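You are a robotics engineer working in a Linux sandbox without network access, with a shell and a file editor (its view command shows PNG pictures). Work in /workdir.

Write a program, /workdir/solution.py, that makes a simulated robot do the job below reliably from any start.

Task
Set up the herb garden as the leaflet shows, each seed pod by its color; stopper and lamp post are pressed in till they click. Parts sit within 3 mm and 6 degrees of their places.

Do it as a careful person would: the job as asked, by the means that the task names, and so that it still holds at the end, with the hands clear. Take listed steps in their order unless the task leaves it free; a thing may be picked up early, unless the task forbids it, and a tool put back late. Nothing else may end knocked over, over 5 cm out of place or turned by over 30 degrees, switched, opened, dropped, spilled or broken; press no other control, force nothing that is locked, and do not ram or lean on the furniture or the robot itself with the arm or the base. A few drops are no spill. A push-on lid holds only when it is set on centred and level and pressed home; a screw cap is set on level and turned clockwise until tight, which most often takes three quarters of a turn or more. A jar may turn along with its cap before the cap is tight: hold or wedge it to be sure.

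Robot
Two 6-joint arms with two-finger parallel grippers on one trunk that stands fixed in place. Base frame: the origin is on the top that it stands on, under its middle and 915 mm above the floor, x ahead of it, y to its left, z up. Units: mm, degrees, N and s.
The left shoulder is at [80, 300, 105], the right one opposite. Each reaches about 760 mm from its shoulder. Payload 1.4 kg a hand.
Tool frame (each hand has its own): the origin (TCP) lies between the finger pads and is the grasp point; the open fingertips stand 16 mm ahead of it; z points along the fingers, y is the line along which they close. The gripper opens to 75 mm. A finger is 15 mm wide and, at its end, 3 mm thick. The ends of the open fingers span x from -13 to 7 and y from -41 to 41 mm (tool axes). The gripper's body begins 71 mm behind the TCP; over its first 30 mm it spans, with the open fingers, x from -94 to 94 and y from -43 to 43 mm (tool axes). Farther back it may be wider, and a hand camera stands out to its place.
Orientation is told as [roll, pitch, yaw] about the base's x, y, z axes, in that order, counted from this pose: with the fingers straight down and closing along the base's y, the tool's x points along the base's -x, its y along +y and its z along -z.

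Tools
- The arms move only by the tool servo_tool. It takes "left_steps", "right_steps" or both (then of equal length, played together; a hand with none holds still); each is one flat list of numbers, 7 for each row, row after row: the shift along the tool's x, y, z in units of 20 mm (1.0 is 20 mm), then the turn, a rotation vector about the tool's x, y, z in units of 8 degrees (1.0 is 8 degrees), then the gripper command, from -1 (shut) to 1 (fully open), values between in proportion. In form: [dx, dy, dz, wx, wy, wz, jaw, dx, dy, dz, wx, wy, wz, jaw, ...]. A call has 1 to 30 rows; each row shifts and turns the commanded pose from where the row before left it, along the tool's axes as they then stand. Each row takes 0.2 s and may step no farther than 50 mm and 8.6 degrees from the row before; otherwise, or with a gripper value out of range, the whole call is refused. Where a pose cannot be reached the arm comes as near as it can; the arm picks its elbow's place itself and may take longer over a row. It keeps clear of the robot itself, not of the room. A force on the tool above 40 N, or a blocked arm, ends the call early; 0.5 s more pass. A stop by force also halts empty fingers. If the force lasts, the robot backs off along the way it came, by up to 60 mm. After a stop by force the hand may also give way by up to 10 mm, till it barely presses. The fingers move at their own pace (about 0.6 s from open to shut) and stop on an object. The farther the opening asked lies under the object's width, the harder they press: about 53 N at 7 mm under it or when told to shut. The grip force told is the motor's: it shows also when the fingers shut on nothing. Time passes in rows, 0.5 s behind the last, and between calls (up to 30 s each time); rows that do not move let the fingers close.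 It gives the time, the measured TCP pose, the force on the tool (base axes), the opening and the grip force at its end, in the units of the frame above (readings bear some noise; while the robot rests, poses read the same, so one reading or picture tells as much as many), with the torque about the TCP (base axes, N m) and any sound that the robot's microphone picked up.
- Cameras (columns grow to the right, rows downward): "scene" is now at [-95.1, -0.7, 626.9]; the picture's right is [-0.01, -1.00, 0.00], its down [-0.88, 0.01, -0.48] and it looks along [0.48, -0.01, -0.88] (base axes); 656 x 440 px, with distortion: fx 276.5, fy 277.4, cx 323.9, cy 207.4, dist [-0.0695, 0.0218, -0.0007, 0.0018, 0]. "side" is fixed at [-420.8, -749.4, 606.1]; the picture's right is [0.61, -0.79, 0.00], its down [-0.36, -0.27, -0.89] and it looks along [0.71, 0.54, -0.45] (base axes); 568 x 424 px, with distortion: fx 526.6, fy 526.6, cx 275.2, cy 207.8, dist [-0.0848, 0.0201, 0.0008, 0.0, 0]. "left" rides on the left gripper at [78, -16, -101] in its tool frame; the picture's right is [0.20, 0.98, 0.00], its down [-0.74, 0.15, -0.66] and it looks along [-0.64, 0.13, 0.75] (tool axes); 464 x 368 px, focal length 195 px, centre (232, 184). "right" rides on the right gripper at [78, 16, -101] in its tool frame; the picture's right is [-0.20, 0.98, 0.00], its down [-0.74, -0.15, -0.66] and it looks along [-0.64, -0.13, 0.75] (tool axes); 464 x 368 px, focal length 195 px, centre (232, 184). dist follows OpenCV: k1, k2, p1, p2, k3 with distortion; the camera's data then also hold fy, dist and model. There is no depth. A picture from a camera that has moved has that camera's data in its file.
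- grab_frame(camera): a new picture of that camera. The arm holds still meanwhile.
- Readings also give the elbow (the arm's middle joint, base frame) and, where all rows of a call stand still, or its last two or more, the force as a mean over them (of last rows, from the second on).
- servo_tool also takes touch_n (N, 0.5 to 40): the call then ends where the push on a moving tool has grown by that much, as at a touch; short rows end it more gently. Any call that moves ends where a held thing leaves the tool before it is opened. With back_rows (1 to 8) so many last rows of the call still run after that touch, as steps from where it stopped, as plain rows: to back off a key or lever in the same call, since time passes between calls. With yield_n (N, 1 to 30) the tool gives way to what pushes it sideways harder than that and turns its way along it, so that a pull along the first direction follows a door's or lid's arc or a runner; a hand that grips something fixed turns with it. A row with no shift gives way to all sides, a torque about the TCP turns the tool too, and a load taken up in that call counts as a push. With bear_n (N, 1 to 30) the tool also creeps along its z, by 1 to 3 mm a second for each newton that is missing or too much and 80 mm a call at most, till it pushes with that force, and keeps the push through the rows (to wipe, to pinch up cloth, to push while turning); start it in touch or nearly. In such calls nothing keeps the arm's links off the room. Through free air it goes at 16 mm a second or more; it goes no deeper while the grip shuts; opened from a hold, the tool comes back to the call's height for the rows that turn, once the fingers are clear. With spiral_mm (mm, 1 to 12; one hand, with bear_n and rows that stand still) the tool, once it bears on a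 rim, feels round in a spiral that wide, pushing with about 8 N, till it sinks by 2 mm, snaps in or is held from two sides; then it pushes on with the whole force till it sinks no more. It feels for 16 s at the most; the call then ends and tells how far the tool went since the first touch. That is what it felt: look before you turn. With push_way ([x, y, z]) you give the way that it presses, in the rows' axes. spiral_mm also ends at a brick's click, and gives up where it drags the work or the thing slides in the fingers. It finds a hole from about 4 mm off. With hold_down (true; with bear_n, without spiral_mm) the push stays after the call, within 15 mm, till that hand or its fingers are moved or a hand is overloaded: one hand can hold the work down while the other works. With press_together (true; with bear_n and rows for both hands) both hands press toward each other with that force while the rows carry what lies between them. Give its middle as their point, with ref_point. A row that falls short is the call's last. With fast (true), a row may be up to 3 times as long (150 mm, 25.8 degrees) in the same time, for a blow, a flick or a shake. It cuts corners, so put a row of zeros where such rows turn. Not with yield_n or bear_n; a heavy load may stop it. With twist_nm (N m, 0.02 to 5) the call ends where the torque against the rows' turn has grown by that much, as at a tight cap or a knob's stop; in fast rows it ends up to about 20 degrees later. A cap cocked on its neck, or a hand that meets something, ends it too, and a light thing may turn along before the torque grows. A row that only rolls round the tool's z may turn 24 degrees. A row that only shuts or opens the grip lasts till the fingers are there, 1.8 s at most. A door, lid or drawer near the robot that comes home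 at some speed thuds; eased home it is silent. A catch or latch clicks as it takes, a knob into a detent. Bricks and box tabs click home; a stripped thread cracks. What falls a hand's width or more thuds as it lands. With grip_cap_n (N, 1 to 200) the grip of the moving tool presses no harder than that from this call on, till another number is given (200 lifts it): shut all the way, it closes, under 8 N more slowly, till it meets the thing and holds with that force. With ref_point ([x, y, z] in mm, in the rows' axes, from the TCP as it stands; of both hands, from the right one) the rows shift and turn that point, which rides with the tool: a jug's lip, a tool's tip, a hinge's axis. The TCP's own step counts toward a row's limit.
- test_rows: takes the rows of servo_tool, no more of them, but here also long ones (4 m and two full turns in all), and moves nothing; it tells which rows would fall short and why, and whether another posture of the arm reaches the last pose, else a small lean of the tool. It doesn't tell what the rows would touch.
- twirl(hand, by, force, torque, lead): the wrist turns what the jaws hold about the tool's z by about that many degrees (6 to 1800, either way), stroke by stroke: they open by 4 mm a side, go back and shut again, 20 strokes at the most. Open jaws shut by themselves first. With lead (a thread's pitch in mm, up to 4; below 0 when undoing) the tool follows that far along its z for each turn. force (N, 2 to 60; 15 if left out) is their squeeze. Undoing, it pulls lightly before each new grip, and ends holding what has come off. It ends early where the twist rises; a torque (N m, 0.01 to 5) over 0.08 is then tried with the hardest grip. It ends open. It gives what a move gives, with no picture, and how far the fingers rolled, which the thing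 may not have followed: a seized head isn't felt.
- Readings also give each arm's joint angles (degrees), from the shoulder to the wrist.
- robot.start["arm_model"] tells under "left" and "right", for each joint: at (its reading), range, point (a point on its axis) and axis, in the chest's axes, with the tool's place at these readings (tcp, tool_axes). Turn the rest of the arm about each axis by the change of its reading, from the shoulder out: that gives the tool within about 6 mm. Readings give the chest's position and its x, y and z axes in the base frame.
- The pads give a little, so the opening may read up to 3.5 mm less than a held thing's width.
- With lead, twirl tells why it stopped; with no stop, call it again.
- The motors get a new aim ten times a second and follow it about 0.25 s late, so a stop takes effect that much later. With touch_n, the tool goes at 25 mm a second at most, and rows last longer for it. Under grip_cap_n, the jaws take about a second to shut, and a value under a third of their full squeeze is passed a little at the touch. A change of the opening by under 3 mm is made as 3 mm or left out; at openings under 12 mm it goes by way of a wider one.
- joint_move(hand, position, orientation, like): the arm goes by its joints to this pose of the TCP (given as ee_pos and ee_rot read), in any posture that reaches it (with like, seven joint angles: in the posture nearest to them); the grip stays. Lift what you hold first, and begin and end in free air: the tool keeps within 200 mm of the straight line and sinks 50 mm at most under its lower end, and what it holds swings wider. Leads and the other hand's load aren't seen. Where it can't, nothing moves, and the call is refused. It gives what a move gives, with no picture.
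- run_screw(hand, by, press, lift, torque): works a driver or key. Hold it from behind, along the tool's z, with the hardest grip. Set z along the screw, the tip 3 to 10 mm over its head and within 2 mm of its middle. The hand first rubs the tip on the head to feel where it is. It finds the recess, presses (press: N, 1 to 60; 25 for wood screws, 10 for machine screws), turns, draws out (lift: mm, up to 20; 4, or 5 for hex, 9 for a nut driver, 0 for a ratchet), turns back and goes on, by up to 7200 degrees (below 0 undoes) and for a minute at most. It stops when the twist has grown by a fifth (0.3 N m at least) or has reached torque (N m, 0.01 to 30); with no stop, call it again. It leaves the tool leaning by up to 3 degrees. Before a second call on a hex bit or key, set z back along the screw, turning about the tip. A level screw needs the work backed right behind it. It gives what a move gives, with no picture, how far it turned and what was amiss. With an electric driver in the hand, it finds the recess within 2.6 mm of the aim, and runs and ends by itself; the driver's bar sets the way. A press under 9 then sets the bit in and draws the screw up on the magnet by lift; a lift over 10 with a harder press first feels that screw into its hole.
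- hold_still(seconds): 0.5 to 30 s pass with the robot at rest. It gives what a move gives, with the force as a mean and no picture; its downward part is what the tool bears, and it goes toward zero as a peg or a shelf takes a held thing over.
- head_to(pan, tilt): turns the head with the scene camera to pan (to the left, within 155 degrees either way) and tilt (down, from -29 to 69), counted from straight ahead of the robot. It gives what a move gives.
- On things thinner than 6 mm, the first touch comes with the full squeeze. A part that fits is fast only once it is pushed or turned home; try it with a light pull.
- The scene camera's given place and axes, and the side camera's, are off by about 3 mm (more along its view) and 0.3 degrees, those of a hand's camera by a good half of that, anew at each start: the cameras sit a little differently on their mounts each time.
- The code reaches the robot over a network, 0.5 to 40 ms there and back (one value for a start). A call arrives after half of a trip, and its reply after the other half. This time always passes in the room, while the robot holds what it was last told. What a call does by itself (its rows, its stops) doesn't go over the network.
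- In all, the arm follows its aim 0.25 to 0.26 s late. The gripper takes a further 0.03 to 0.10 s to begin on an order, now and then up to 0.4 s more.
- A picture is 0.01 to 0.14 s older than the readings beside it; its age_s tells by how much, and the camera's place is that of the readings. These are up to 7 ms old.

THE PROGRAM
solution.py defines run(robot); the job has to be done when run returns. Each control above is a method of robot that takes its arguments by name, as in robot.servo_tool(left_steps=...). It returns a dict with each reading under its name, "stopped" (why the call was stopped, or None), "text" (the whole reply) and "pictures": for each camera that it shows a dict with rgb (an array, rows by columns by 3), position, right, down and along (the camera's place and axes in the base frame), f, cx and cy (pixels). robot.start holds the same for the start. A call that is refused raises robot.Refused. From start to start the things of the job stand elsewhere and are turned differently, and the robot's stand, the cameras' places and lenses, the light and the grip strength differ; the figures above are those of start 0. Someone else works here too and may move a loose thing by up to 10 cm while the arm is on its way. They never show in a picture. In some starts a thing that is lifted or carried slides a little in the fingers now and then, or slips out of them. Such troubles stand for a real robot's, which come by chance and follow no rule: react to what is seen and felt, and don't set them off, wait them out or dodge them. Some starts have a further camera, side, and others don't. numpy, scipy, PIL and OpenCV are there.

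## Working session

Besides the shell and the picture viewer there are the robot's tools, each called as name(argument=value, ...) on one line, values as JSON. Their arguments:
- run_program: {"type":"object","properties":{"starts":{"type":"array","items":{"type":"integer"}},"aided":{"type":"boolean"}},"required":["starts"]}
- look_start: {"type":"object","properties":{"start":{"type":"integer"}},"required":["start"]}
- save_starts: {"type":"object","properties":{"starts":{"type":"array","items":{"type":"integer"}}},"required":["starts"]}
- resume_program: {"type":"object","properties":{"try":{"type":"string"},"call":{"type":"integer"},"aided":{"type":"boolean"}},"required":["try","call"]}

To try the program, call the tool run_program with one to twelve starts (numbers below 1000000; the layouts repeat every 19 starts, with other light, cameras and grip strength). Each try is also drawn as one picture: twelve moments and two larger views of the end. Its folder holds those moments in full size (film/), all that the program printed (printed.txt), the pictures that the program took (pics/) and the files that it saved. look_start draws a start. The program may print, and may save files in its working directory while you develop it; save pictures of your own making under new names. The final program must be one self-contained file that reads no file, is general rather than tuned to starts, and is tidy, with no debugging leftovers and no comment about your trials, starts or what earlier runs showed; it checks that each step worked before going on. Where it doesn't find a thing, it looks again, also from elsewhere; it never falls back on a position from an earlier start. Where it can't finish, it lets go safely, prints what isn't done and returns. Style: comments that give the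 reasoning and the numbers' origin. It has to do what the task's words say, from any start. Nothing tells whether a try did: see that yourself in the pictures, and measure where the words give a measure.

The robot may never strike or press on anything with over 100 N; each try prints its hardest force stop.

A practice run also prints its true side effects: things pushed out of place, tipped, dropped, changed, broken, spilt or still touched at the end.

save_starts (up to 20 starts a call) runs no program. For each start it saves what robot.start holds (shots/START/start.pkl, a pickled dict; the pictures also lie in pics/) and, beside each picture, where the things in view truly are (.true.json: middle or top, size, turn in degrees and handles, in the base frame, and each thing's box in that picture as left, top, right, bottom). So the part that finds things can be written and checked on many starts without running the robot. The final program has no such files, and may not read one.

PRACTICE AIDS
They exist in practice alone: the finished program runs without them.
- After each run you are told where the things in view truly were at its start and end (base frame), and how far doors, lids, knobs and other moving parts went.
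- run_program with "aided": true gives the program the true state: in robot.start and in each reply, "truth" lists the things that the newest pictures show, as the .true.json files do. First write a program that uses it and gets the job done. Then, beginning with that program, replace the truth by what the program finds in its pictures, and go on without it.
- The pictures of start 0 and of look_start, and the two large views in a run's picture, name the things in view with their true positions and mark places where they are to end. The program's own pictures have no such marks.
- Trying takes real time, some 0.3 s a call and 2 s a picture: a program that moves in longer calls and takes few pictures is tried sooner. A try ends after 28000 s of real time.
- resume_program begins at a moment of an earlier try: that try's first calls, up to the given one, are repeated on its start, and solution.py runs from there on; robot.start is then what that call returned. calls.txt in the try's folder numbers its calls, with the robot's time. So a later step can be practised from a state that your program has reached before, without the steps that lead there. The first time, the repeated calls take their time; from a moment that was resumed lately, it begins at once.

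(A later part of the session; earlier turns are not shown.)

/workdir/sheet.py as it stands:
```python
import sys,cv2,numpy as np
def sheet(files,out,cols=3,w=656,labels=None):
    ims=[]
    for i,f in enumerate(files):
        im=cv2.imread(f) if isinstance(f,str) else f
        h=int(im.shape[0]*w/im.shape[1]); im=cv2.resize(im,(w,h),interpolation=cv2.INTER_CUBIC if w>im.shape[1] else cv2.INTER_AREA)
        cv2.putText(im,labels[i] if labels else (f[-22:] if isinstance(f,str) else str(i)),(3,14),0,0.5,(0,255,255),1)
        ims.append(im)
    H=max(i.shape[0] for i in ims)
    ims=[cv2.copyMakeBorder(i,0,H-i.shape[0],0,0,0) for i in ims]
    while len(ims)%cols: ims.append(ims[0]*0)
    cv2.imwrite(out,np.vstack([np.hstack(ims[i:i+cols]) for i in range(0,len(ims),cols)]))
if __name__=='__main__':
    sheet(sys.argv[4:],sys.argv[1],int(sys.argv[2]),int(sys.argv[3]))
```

```bash
cd /workdir; ls runs/004_start0 runs/004_start0/pics runs/004_start0/film | tr '\n' ' '; head -3 runs/004_start0/printed.txt; head -12 runs/004_start0/calls.txt | cut -c1-200; python3 - <<'E'
import pickle,cv2,sys
from sheet import sheet
L=pickle.load(open('runs/004_start0/log.pkl','rb'))
ims=[list(l['pictures'].values())[0]['rgb'][:,:,::-1] for l in L]
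sheet([i[::-1,::-1].copy() for i in ims[:4]],'v/a.png',2,928)
sheet([i[::-1,::-1].copy() for i in ims[4:8]],'v/b.png',2,928)
sheet([i[::-1,::-1].copy() for i in ims[8:12]],'v/c.png',2,928)
sheet([i[::-1,::-1].copy() for i in ims[12:15]]+[ims[15]],'v/d.png',2,928)
for t in L[8]['truth']: print(t)
E
```

```text
runs/004_start0: calls.txt film film.png log.pkl pics printed.txt solution.py  runs/004_start0/film: 00_0s.png 01_6s.png 02_6s.png 03_11s.png 04_18s.png 05_23s.png 06_23s.png 07_30s.png 08_36s.png 09_36s.png 10_36s.png 11_36s.png  runs/004_start0/pics: 000_left.json 000_left.png 000_right.json 000_right.png 000_scene.json 000_scene.png 000_side.json 000_side.png 004_left.json 004_left.png 007_left.json 007_left.png 009_left.json 009_left.png 011_left.json 011_left.png 014_left.json 014_left.png 016_left.json 016_left.png 018_left.json 018_left.png 022_left.json 022_left.png 024_left.json 024_left.png 026_left.json 026_left.png 029_left.json 029_left.png 035_right.json 035_right.png 037_right.json 037_right.png 039_right.json 039_right.png 042_right.json 042_right.png 043_scene.json 043_scene.png 044_side.json 044_side.png left go [380. 294. 200.] [0, -15, 0] -> [382.2, 294.0, 197.6] [-0.5, -14.5, -0.1] [0.8, 9.6, 0.0, 76.6, 79.3, 89.7, 0.7] [-0.3, 1.6, -2.9] None []
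left go [400. 200. 260.] [0, -45, 0] -> [393.3, 198.9, 259.6] [0.5, -43.2, -1.8] [21.7, -6.5, 0.0, 87.2, 58.0, 103.9, 14.8] [2.9, -1.1, 3.6] None []
left go [510. 140. 240.] [0, -45, 0] -> [514.3, 145.6, 246.0] [-0.2, -46.5, 1.2] [23.2, 19.8, 0.0, 62.5, 53.7, 107.2, 17.3] [-5.3, 3.6, -5.5] None []
1 1.1 s servo_tool
2 2.7 s servo_tool
3 4.2 s servo_tool
4 4.2 s grab_frame
5 6.0 s servo_tool
6 6.0 s grab_frame
7 7.5 s servo_tool
8 7.5 s grab_frame
9 9.5 s servo_tool
10 9.5 s grab_frame
11 11.2 s servo_tool
12 11.3 s grab_frame
{'name': 'herb garden tank', 'centre': [320.0, 60.0, 38.0], 'size': [230.0, 165.0, 76.0], 'yaw': -88.0, 'tilt': 0, 'foot_top_z': [0.0, 76.0]}
{'name': 'water pump', 'centre': [352.0, 261.0, 32.0], 'size': [40.0, 34.0, 46.0], 'yaw': -96.0, 'tilt': 0, 'foot_top_z': [9.0, 55.0]}
{'name': 'pod deck', 'centre': [248.0, 371.0, 21.0], 'size': [220.0, 130.0, 23.0], 'yaw': -96.0, 'tilt': 0, 'foot_top_z': [9.0, 32.0]}
{'name': 'basil seed pod', 'centre': [262.0, -426.0, 33.0], 'size': [38.0, 38.0, 47.0], 'yaw': -87.0, 'tilt': 0, 'foot_top_z': [9.0, 56.0]}
{'name': 'clear dome', 'centre': [319.0, -303.0, 23.0], 'size': [30.0, 30.0, 28.0], 'yaw': -87.0, 'tilt': 0, 'foot_top_z': [9.0, 37.0]}
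{'name': 'chili seed pod', 'centre': [268.0, -546.0, 33.0], 'size': [38.0, 38.0, 47.0], 'yaw': -87.0, 'tilt': 0, 'foot_top_z': [9.0, 56.0]}
{'name': 'clear dome', 'centre': [322.0, -363.0, 23.0], 'size': [30.0, 30.0, 28.0], 'yaw': -87.0, 'tilt': 0, 'foot_top_z': [9.0, 37.0]}
{'name': 'dill seed pod', 'centre': [256.0, -307.0, 33.0], 'size': [38.0, 38.0, 47.0], 'yaw': -87.0, 'tilt': 0, 'foot_top_z': [9.0, 56.0]}
{'name': 'clear dome', 'centre': [325.0, -423.0, 23.0], 'size': [30.0, 30.0, 28.0], 'yaw': -87.0, 'tilt': 0, 'foot_top_z': [9.0, 37.0]}
{'name': 'thyme seed pod', 'centre': [259.0, -366.0, 33.0], 'size': [38.0, 38.0, 47.0], 'yaw': -87.0, 'tilt': 0, 'foot_top_z': [9.0, 56.0]}
{'name': 'clear dome', 'centre': [328.0, -483.0, 23.0], 'size': [30.0, 30.0, 28.0], 'yaw': -87.0, 'tilt': 0, 'foot_top_z': [9.0, 37.0]}
{'name': 'mint seed pod', 'centre': [265.0, -486.0, 33.0], 'size': [38.0, 38.0, 47.0], 'yaw': -87.0, 'tilt': 0, 'foot_top_z': [9.0, 56.0]}
{'name': 'clear dome', 'centre': [331.0, -543.0, 23.0], 'size': [30.0, 30.0, 28.0], 'yaw': -87.0, 'tilt': 0, 'foot_top_z': [9.0, 37.0]}
{'name': 'orange dipstick', 'centre': [366.0, 400.0, 42.0], 'size': [17.0, 17.0, 66.0], 'yaw': -96.0, 'tilt': 0, 'foot_top_z': [9.0, 75.0]}
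{'name': 'grow lamp hood', 'centre': [432.0, -418.0, 26.0], 'size': [200.0, 117.0, 34.0], 'yaw': -87.0, 'tilt': 0, 'foot_top_z': [9.0, 43.0]}
{'name': 'teal filler stopper', 'centre': [359.0, 335.0, 21.0], 'size': [27.0, 27.0, 24.0], 'yaw': -96.0, 'tilt': 0, 'foot_top_z': [9.0, 33.0]}
```

View /workdir/v/a.png

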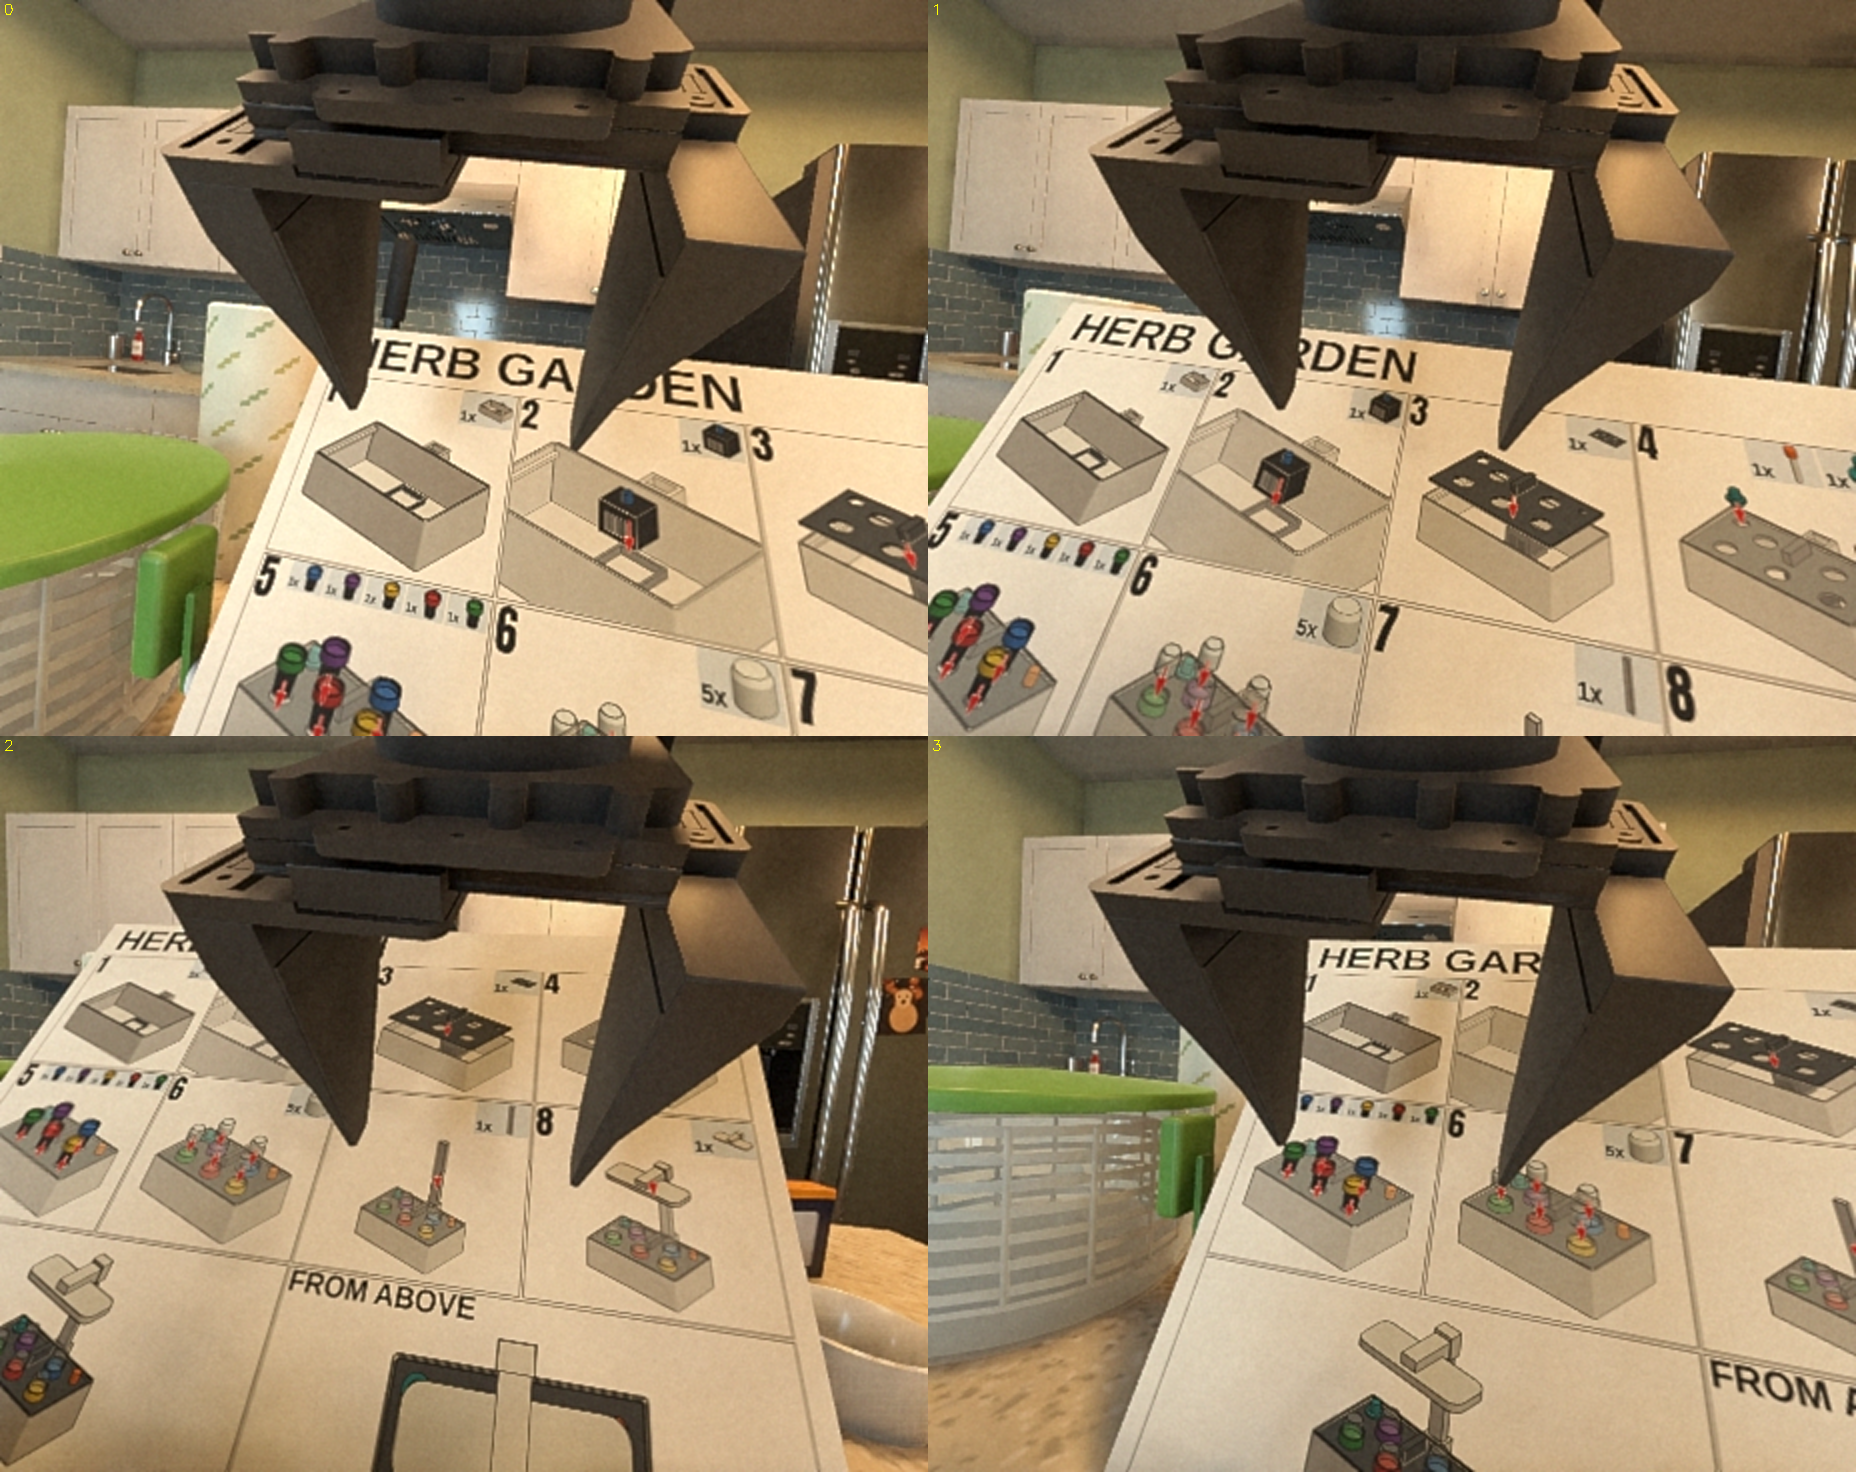

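View /workdir/v/b.png

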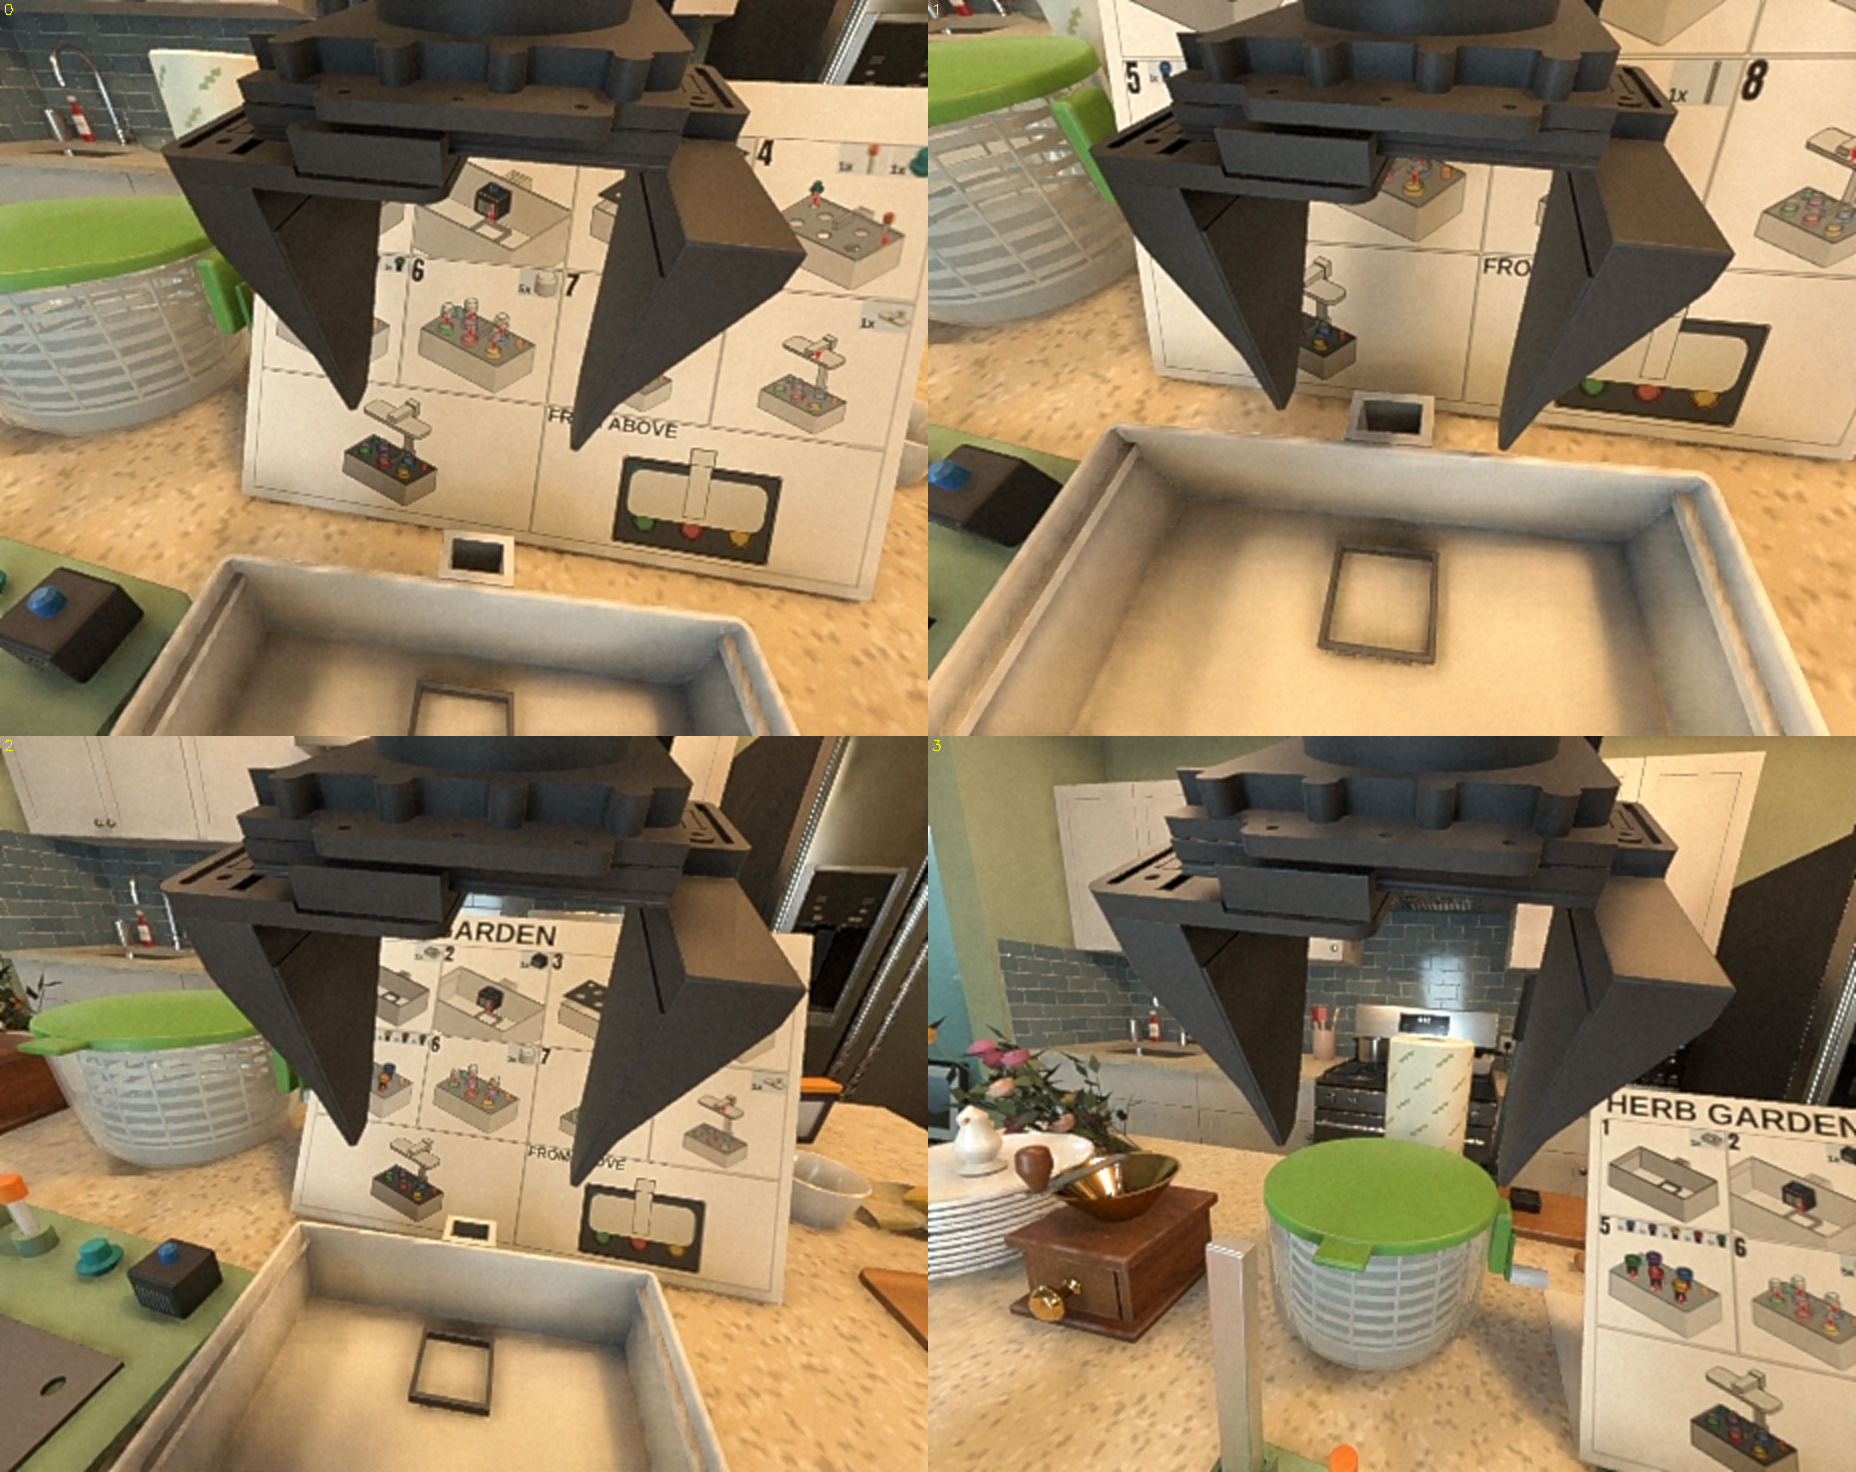

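View /workdir/v/c.png

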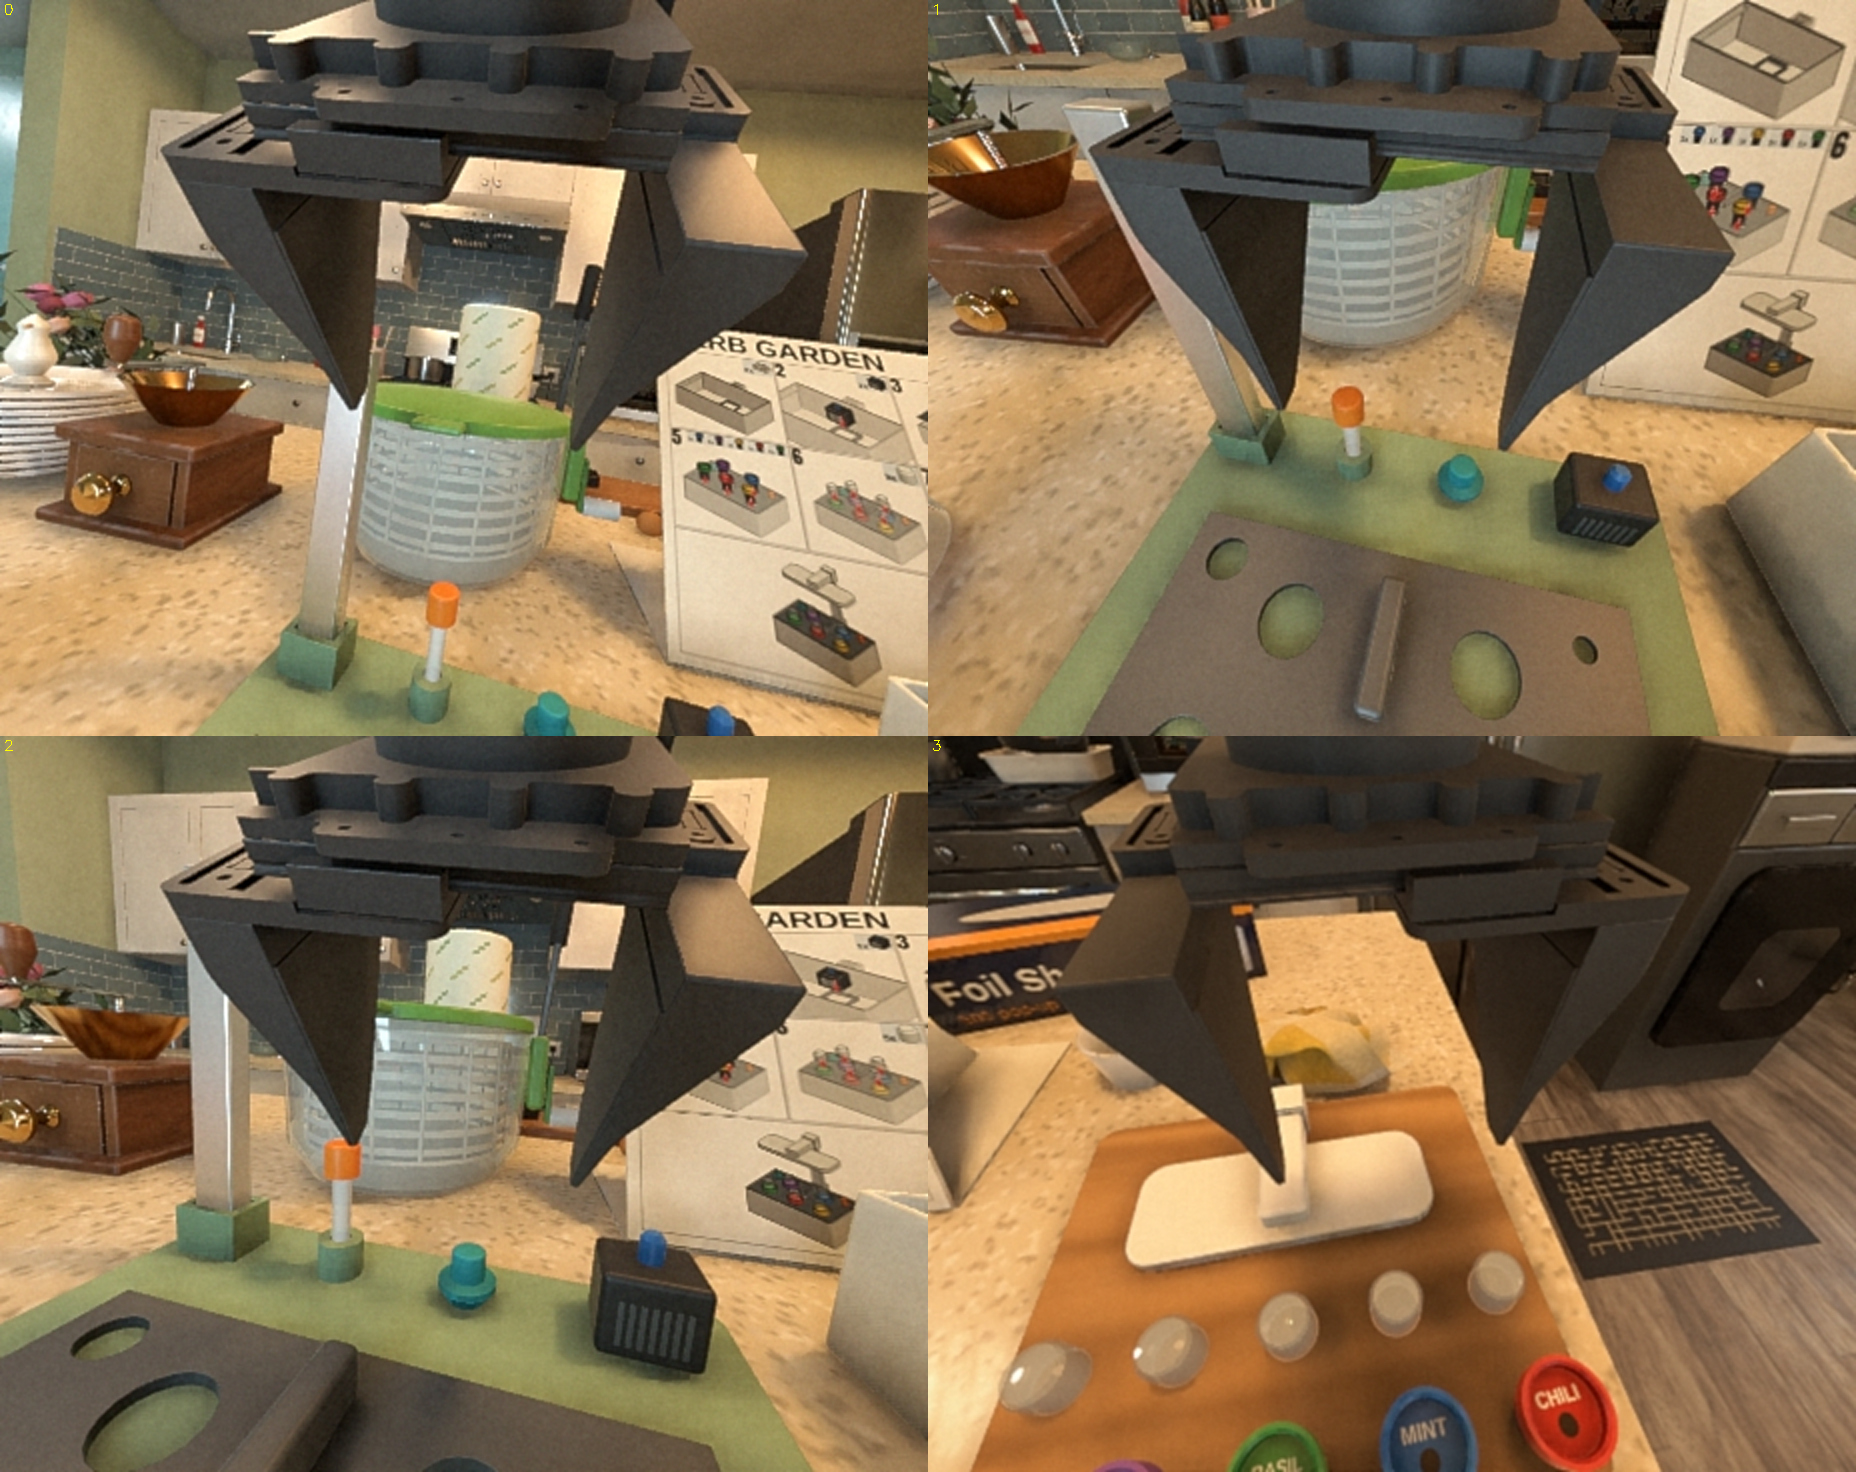

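View /workdir/v/d.png

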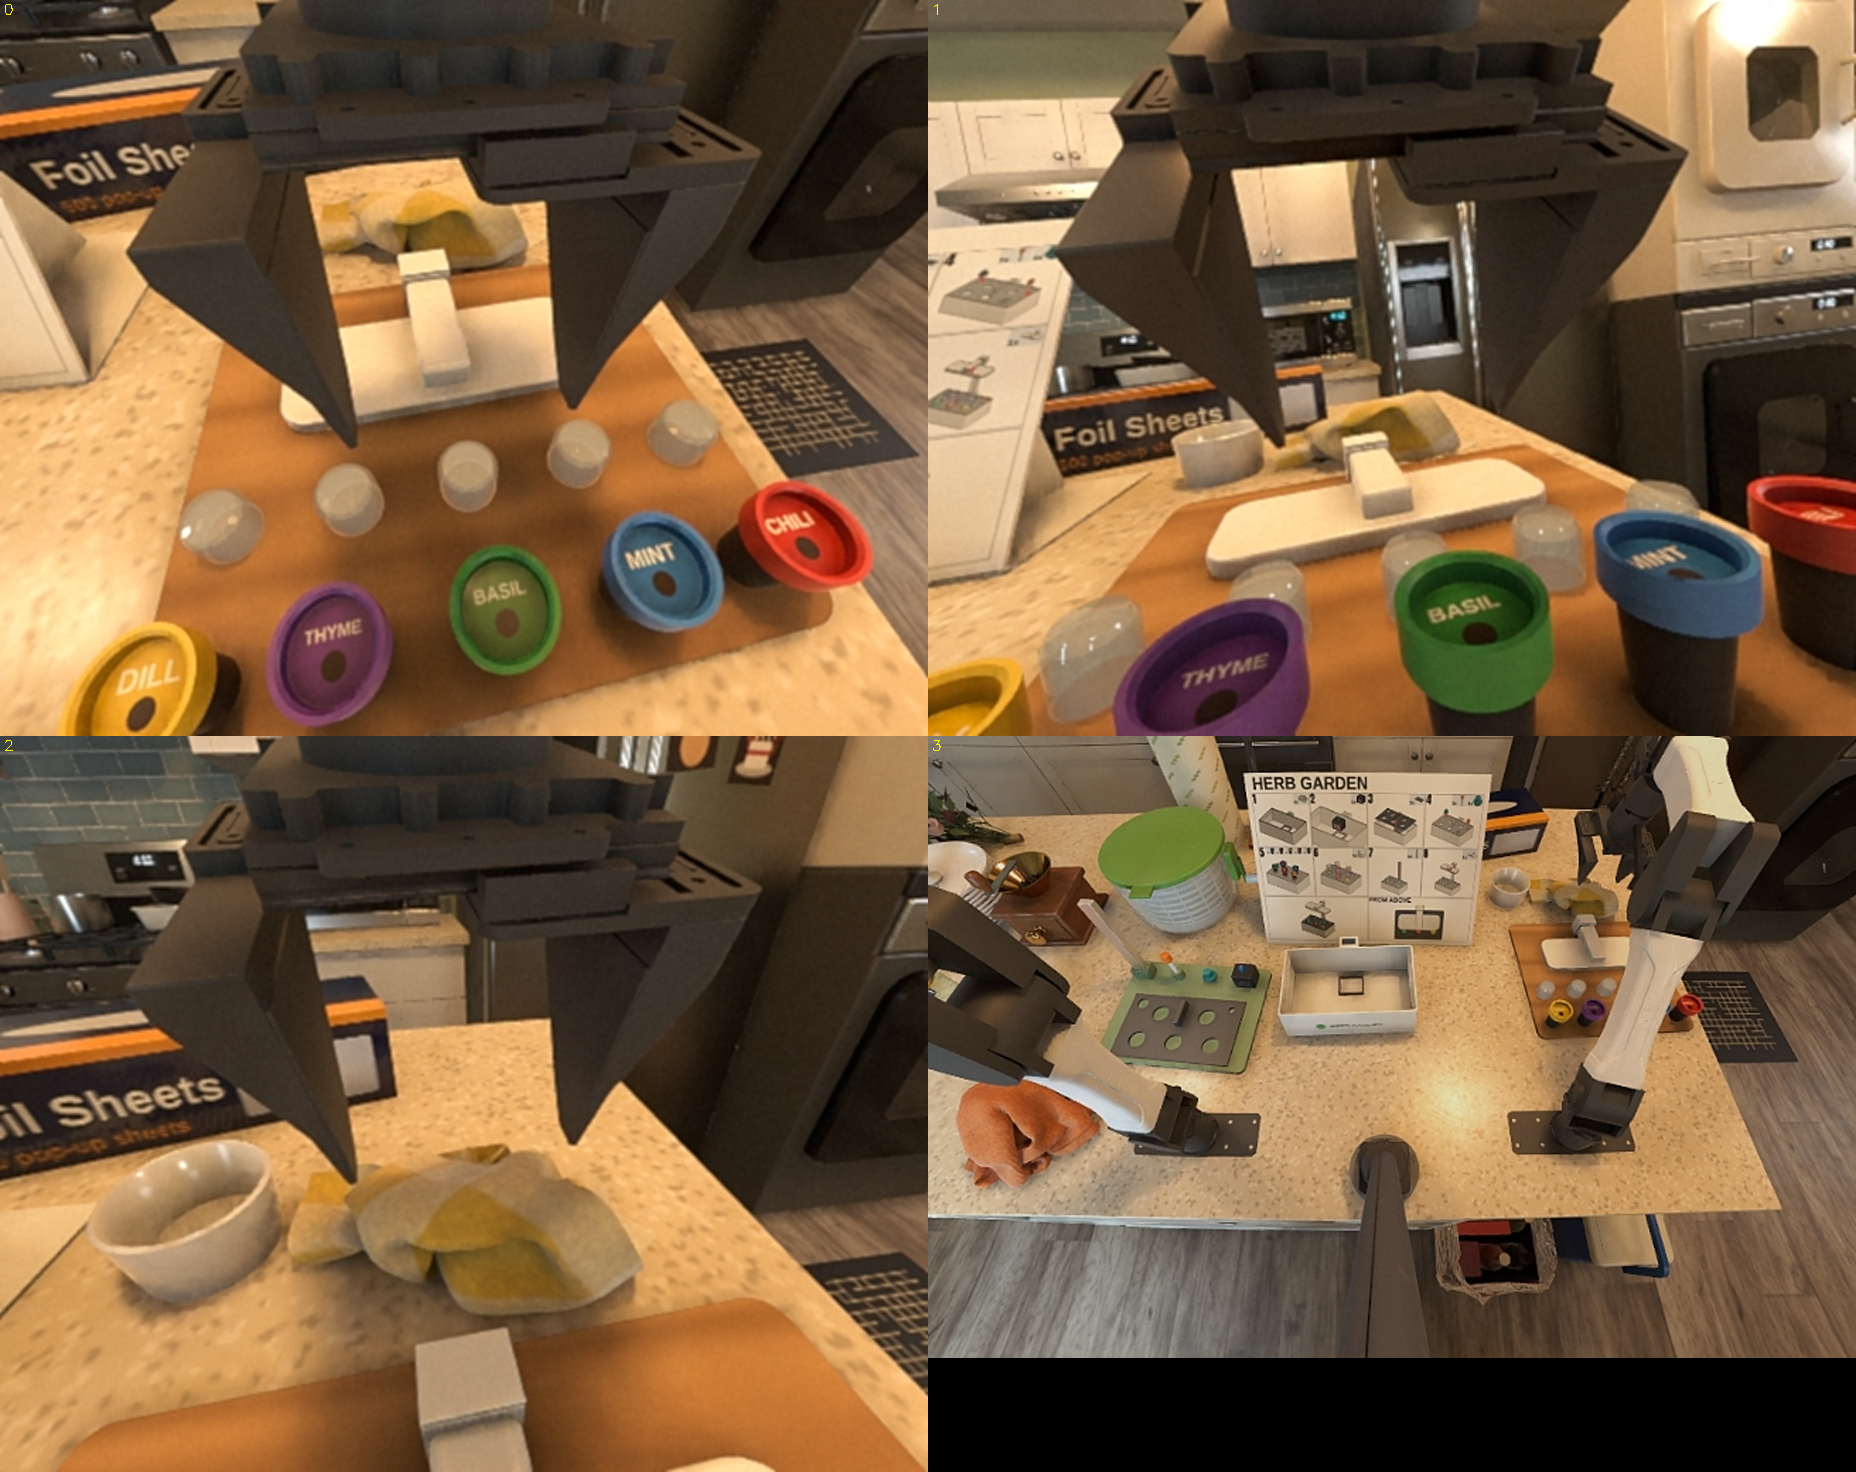

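```bash
cd /workdir; cat > dev/lib0.py <<'E'
import numpy as np, cv2, pickle, os, time
from scipy.spatial.transform import Rotation as Rot
np.set_printoptions(precision=1, suppress=True, linewidth=160)
R0=np.diag([-1.,1,-1])
def rpy(r,p,y): return Rot.from_euler('xyz',[r,p,y],degrees=True).as_matrix()@R0
def torpy(R): return Rot.from_matrix(R@R0).as_euler('xyz',degrees=True)
class Bot:
    def __init__(s,robot):
        s.r=robot; s.last=robot.start; s.jaw={'left':1.,'right':1.}; s.log=[]
        s.cmd={h:s.pose(h) for h in s.jaw}
    def pose(s,h): return np.array(s.last[h+'_ee_pos'],float), rpy(*s.last[h+'_ee_rot'])
    def rows(s,h,p0,Ra,p1,Rb,step=30,rstep=7):
        rv=Rot.from_matrix(Ra.T@Rb).as_rotvec()
        n=int(max(1,np.ceil(np.linalg.norm(p1-p0)/step),np.ceil(np.degrees(np.linalg.norm(rv))/rstep)))
        out=[];R=Ra
        for i in range(n):
            out+=list(R.T@(p1-p0)/n/20)+list(np.degrees(rv)/n/8)+[s.jaw[h]]
            R=R@Rot.from_rotvec(rv/n).as_matrix()
        return [float(v) for v in out]
    def note(s,h,kind):
        p,R=s.cmd[h]
        print(h[0],kind,p,torpy(R),'err',s.pose(h)[0]-p,np.array(s.last[h+'_ee_rot'])-torpy(R),'F',s.last[h+'_contact_force'],s.last['stopped'] or '','REACH' if 'out of reach' in s.last['text'] else '')
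        s.log.append({**s.last,'cmd':dict(s.cmd),'kind':kind,'hand':h})
    def go(s,h,p,e,step=30,**k):
        p=np.array(p,float);R=rpy(*e)
        rows=s.rows(h,*s.cmd[h],p,R,step)
        for i in range(0,len(rows),210):
            s.last=s.r.servo_tool(**{h+'_steps':rows[i:i+210]},**k)
        s.cmd[h]=(p,R); s.note(h,'go')
        return s.last
    def jm(s,h,p,e):
        s.last=s.r.joint_move(hand=h,position=list(p),orientation=list(e))
        s.cmd[h]=(np.array(p,float),rpy(*e)); s.note(h,'jm')
    def grip(s,h,v,**k):
        s.jaw[h]=v; s.last=s.r.servo_tool(**{h+'_steps':[0]*6+[v]},**k); print('width',s.last[h+'_width'],s.last[h+'_grasp_force'])
    def pic(s,c):
        r=s.r.grab_frame(camera=c); s.log.append({**s.last,**r,'cmd':dict(s.cmd),'kind':'pic','hand':c}); return r['pictures'][c]
    def save(s): pickle.dump(s.log,open('log.pkl','wb'))
E
cat > dev/ex2.py <<'E'
def run(robot):
    b=Bot(robot)
    b.go('left',[380,294,150],[0,-10,0])
    for h,y in (('left',60),('right',40)):
        if h=='right':
            b.go('left',[300,280,200],[0,-15,0]); b.go('right',[250,-560,150],[0,-10,0]); b.go('right',[300,-200,160],[0,-10,0])
        P=np.array([340,y,140.])
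        b.jm(h,P,[0,-10,0]); b.pic(h)
        for ax in range(3):
            for d in ([2,4,6,8,10,8,6,4,2,0,-2,-4,-2,0] if h=='left' else [5,10,5,0,-5,0]):
                b.go(h,P+np.eye(3)[ax]*d,[0,-10,0])
                if d in(10,-4,-5,0): b.pic(h)
        for ax in range(3):
            for d in ([2,4,6,4,2,0,-2,0] if h=='left' else [6,0]):
                b.go(h,P,np.array([0,-10,0])+np.eye(3)[ax]*d)
                if d in (6,-2,0): b.pic(h)
        for p,e in (([340,y,100],[0,0,0]),([300,y,150],[0,0,0]),([340,y+60,130],[0,0,25]),([340,y-60,130],[0,0,-25]),([340,y,200],[0,-25,0]),([340,y,130],[15,-10,0]),([340,y,130],[-15,-10,0]),([370,y,110],[0,-10,0])):
            b.go(h,p,e); b.pic(h)
        b.go(h,[400,y,200],[0,-40,0])
        for v in (1,.5,0,-.5,-1):
            b.grip(h,v); b.pic(h)
        b.grip(h,1)
    b.save()
E
cat dev/lib0.py dev/ex2.py > solution.py
```

```text
(no output)
```

run_program(starts=[0])

```text
start 0: the program crashed; ended at 77 s after 125 calls; force stops 0; side effects: none; picture: runs/005_start0/film.png
truly, at the start (base frame, mm): herb garden tank middle [320.0, 60.0, 38.0], turned -88.0 degrees; water pump middle [352.0, 261.0, 32.0], turned -96.0 degrees; pod deck middle [248.0, 371.0, 21.0], turned -96.0 degrees; basil seed pod middle [262.0, -426.0, 33.0], turned -87.0 degrees; clear dome middle [319.0, -303.0, 23.0], turned -87.0 degrees; chili seed pod middle [268.0, -546.0, 33.0], turned -87.0 degrees; clear dome middle [322.0, -363.0, 23.0], turned -87.0 degrees; dill seed pod middle [256.0, -307.0, 33.0], turned -87.0 degrees; clear dome middle [325.0, -423.0, 23.0], turned -87.0 degrees; thyme seed pod middle [259.0, -366.0, 33.0], turned -87.0 degrees; clear dome middle [328.0, -483.0, 23.0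], turned -87.0 degrees; mint seed pod middle [265.0, -486.0, 33.0], turned -87.0 degrees; clear dome middle [331.0, -543.0, 23.0], turned -87.0 degrees; orange dipstick middle [366.0, 400.0, 42.0], turned -96.0 degrees; grow lamp hood middle [432.0, -418.0, 26.0], turned -87.0 degrees; teal filler stopper middle [359.0, 335.0, 21.0], turned -96.0 degrees
truly, at the end (base frame, mm): herb garden tank middle [320.0, 60.0, 38.0], turned -88.0 degrees; water pump middle [352.0, 261.0, 32.0], turned -96.0 degrees; pod deck middle [248.0, 371.0, 21.0], turned -96.0 degrees; basil seed pod middle [262.0, -426.0, 33.0], turned -87.0 degrees; clear dome middle [319.0, -303.0, 23.0], turned -87.0 degrees; chili seed pod middle [268.0, -546.0, 33.0], turned -87.0 degrees; clear dome middle [322.0, -363.0, 23.0], turned -87.0 degrees; dill seed pod middle [256.0, -307.0, 33.0], turned -87.0 degrees; clear dome middle [325.0, -423.0, 23.0], turned -87.0 degrees; thyme seed pod middle [259.0, -366.0, 33.0], turned -87.0 degrees; clear dome middle [328.0, -483.0, 23.0], turned -87.0 degrees; mint seed pod middle [265.0, -486.0, 33.0], turned -87.0 degrees; clear dome middle [331.0, -543.0, 23.0], turned -87.0 degrees; orange dipstick middle [366.0, 400.0, 42.0], turned -96.0 degrees; grow lamp hood middle [432.0, -418.0, 26.0], turned -87.0 degrees; teal filler stopper middle [359.0, 335.0, 21.0], turned -96.0 degrees
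   4.] err [-0.8 -0.3  0.6] [-0.2  0.1  0.6] F [-4.2, 3.6, -3.6]  
l go [340.  60. 140.] [ -0. -10.   2.] err [-0.7  1.4  0.8] [0.  0.1 0.8] F [-3.3, 2.5, -1.7]  
l go [340.  60. 140.] [  0. -10.   0.] err [-1.1  2.3  0.6] [0.3 0.1 0.8] F [-2.2, 1.6, -1.1]  
l go [340.  60. 140.] [  0. -10.  -2.] err [-1.3  3.   0.7] [0.6 0.1 0.7] F [-2.7, 1.4, -2.2]  
l go [340.  60. 140.] [  0. -10.   0.] err [-0.8  3.1  0.6] [ 0.6  0.1 -0.7] F [-2.8, 2.9, -1.6]  
l go [340.  60. 100.] [0. 0. 0.] err [-0.1  1.5  0.1] [ 0.9 -1.2  0.3] F [-5.2, 3.3, -3.4]  
l go [300.  60. 150.] [0. 0. 0.] err [ 3.1  2.7 -9.7] [ 1.   0.  -0.5] F [0.1, 1.7, -2.7]  
l go [340. 120. 130.] [ 0.  0. 25.] err [ 1.1  0.8 -4.3] [ 1.5  0.6 -1.3] F [5.9, -3.2, 2.0]  
l go [340.   0. 130.] [  0.   0. -25.] err [ 0.1 32.   0.3] [-0.2 -1.1 13.3] F [-5.7, 5.9, -3.6]  REACH
l go [340.  60. 200.] [  0. -25.   0.] err [-15.9  30.3  -5.4] [ 0.1  1.2 11.5] F [2.9, -3.0, 3.3]  
l go [340.  60. 130.] [ 15. -10.   0.] err [-13.1  31.3  -4.5] [-0.3 -1.2 11.4] F [-5.3, 4.3, -3.5]  
l go [340.  60. 130.] [-15. -10.   0.] err [-16.1  34.5  -7. ] [ 2.4  0.5 13.1] F [2.8, -2.7, 1.7]  
l go [370.  60. 110.] [  0. -10.   0.] err [-12.2  33.9  -3.5] [-2.1 -0.2 12.5] F [-4.3, 4.1, -1.8]  
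l go [400.  60. 200.] [  0. -40.   0.] err [-19.6  40.9 -11.5] [ 0.   2.1 12.4] F [1.8, -1.5, 1.2]  
width 74.9 0.0
width 56.2 0.0
width 38.2 0.1
width 19.1 0.1
width 0.0 41.6
width 74.9 0.1
l go [300. 280. 200.] [  0. -15.   0.] err [-51.3  19.7  -2.3] [ 0.2 -1.9 14.4] F [1.7, -0.7, 3.1]  
r go [ 250. -560.  150.] [  0. -10.   0.] err [-0.9 -3.  -0.6] [0.  1.3 0.8] F [2.5, -4.1, 2.7]  
r go [ 300. -200.  160.] [  0. -10.   0.] err [-0.9 -0.7  0.7] [0.8 0.  1.6] F [-3.5, -1.0, -2.3]  
Traceback (most recent call last):
  File "solution.py", line 46, in run
    b.jm(h,P,[0,-10,0]); b.pic(h)
    ~~~~^^^^^^^^^^^^^^^
  File "solution.py", line 32, in jm
    s.last=s.r.joint_move(hand=h,position=list(p),orientation=list(e))
           ~~~~~~~~~~~~~~^^^^^^^^^^^^^^^^^^^^^^^^^^^^^^^^^^^^^^^^^^^^^
Refused: it found no way there; nothing moved
```

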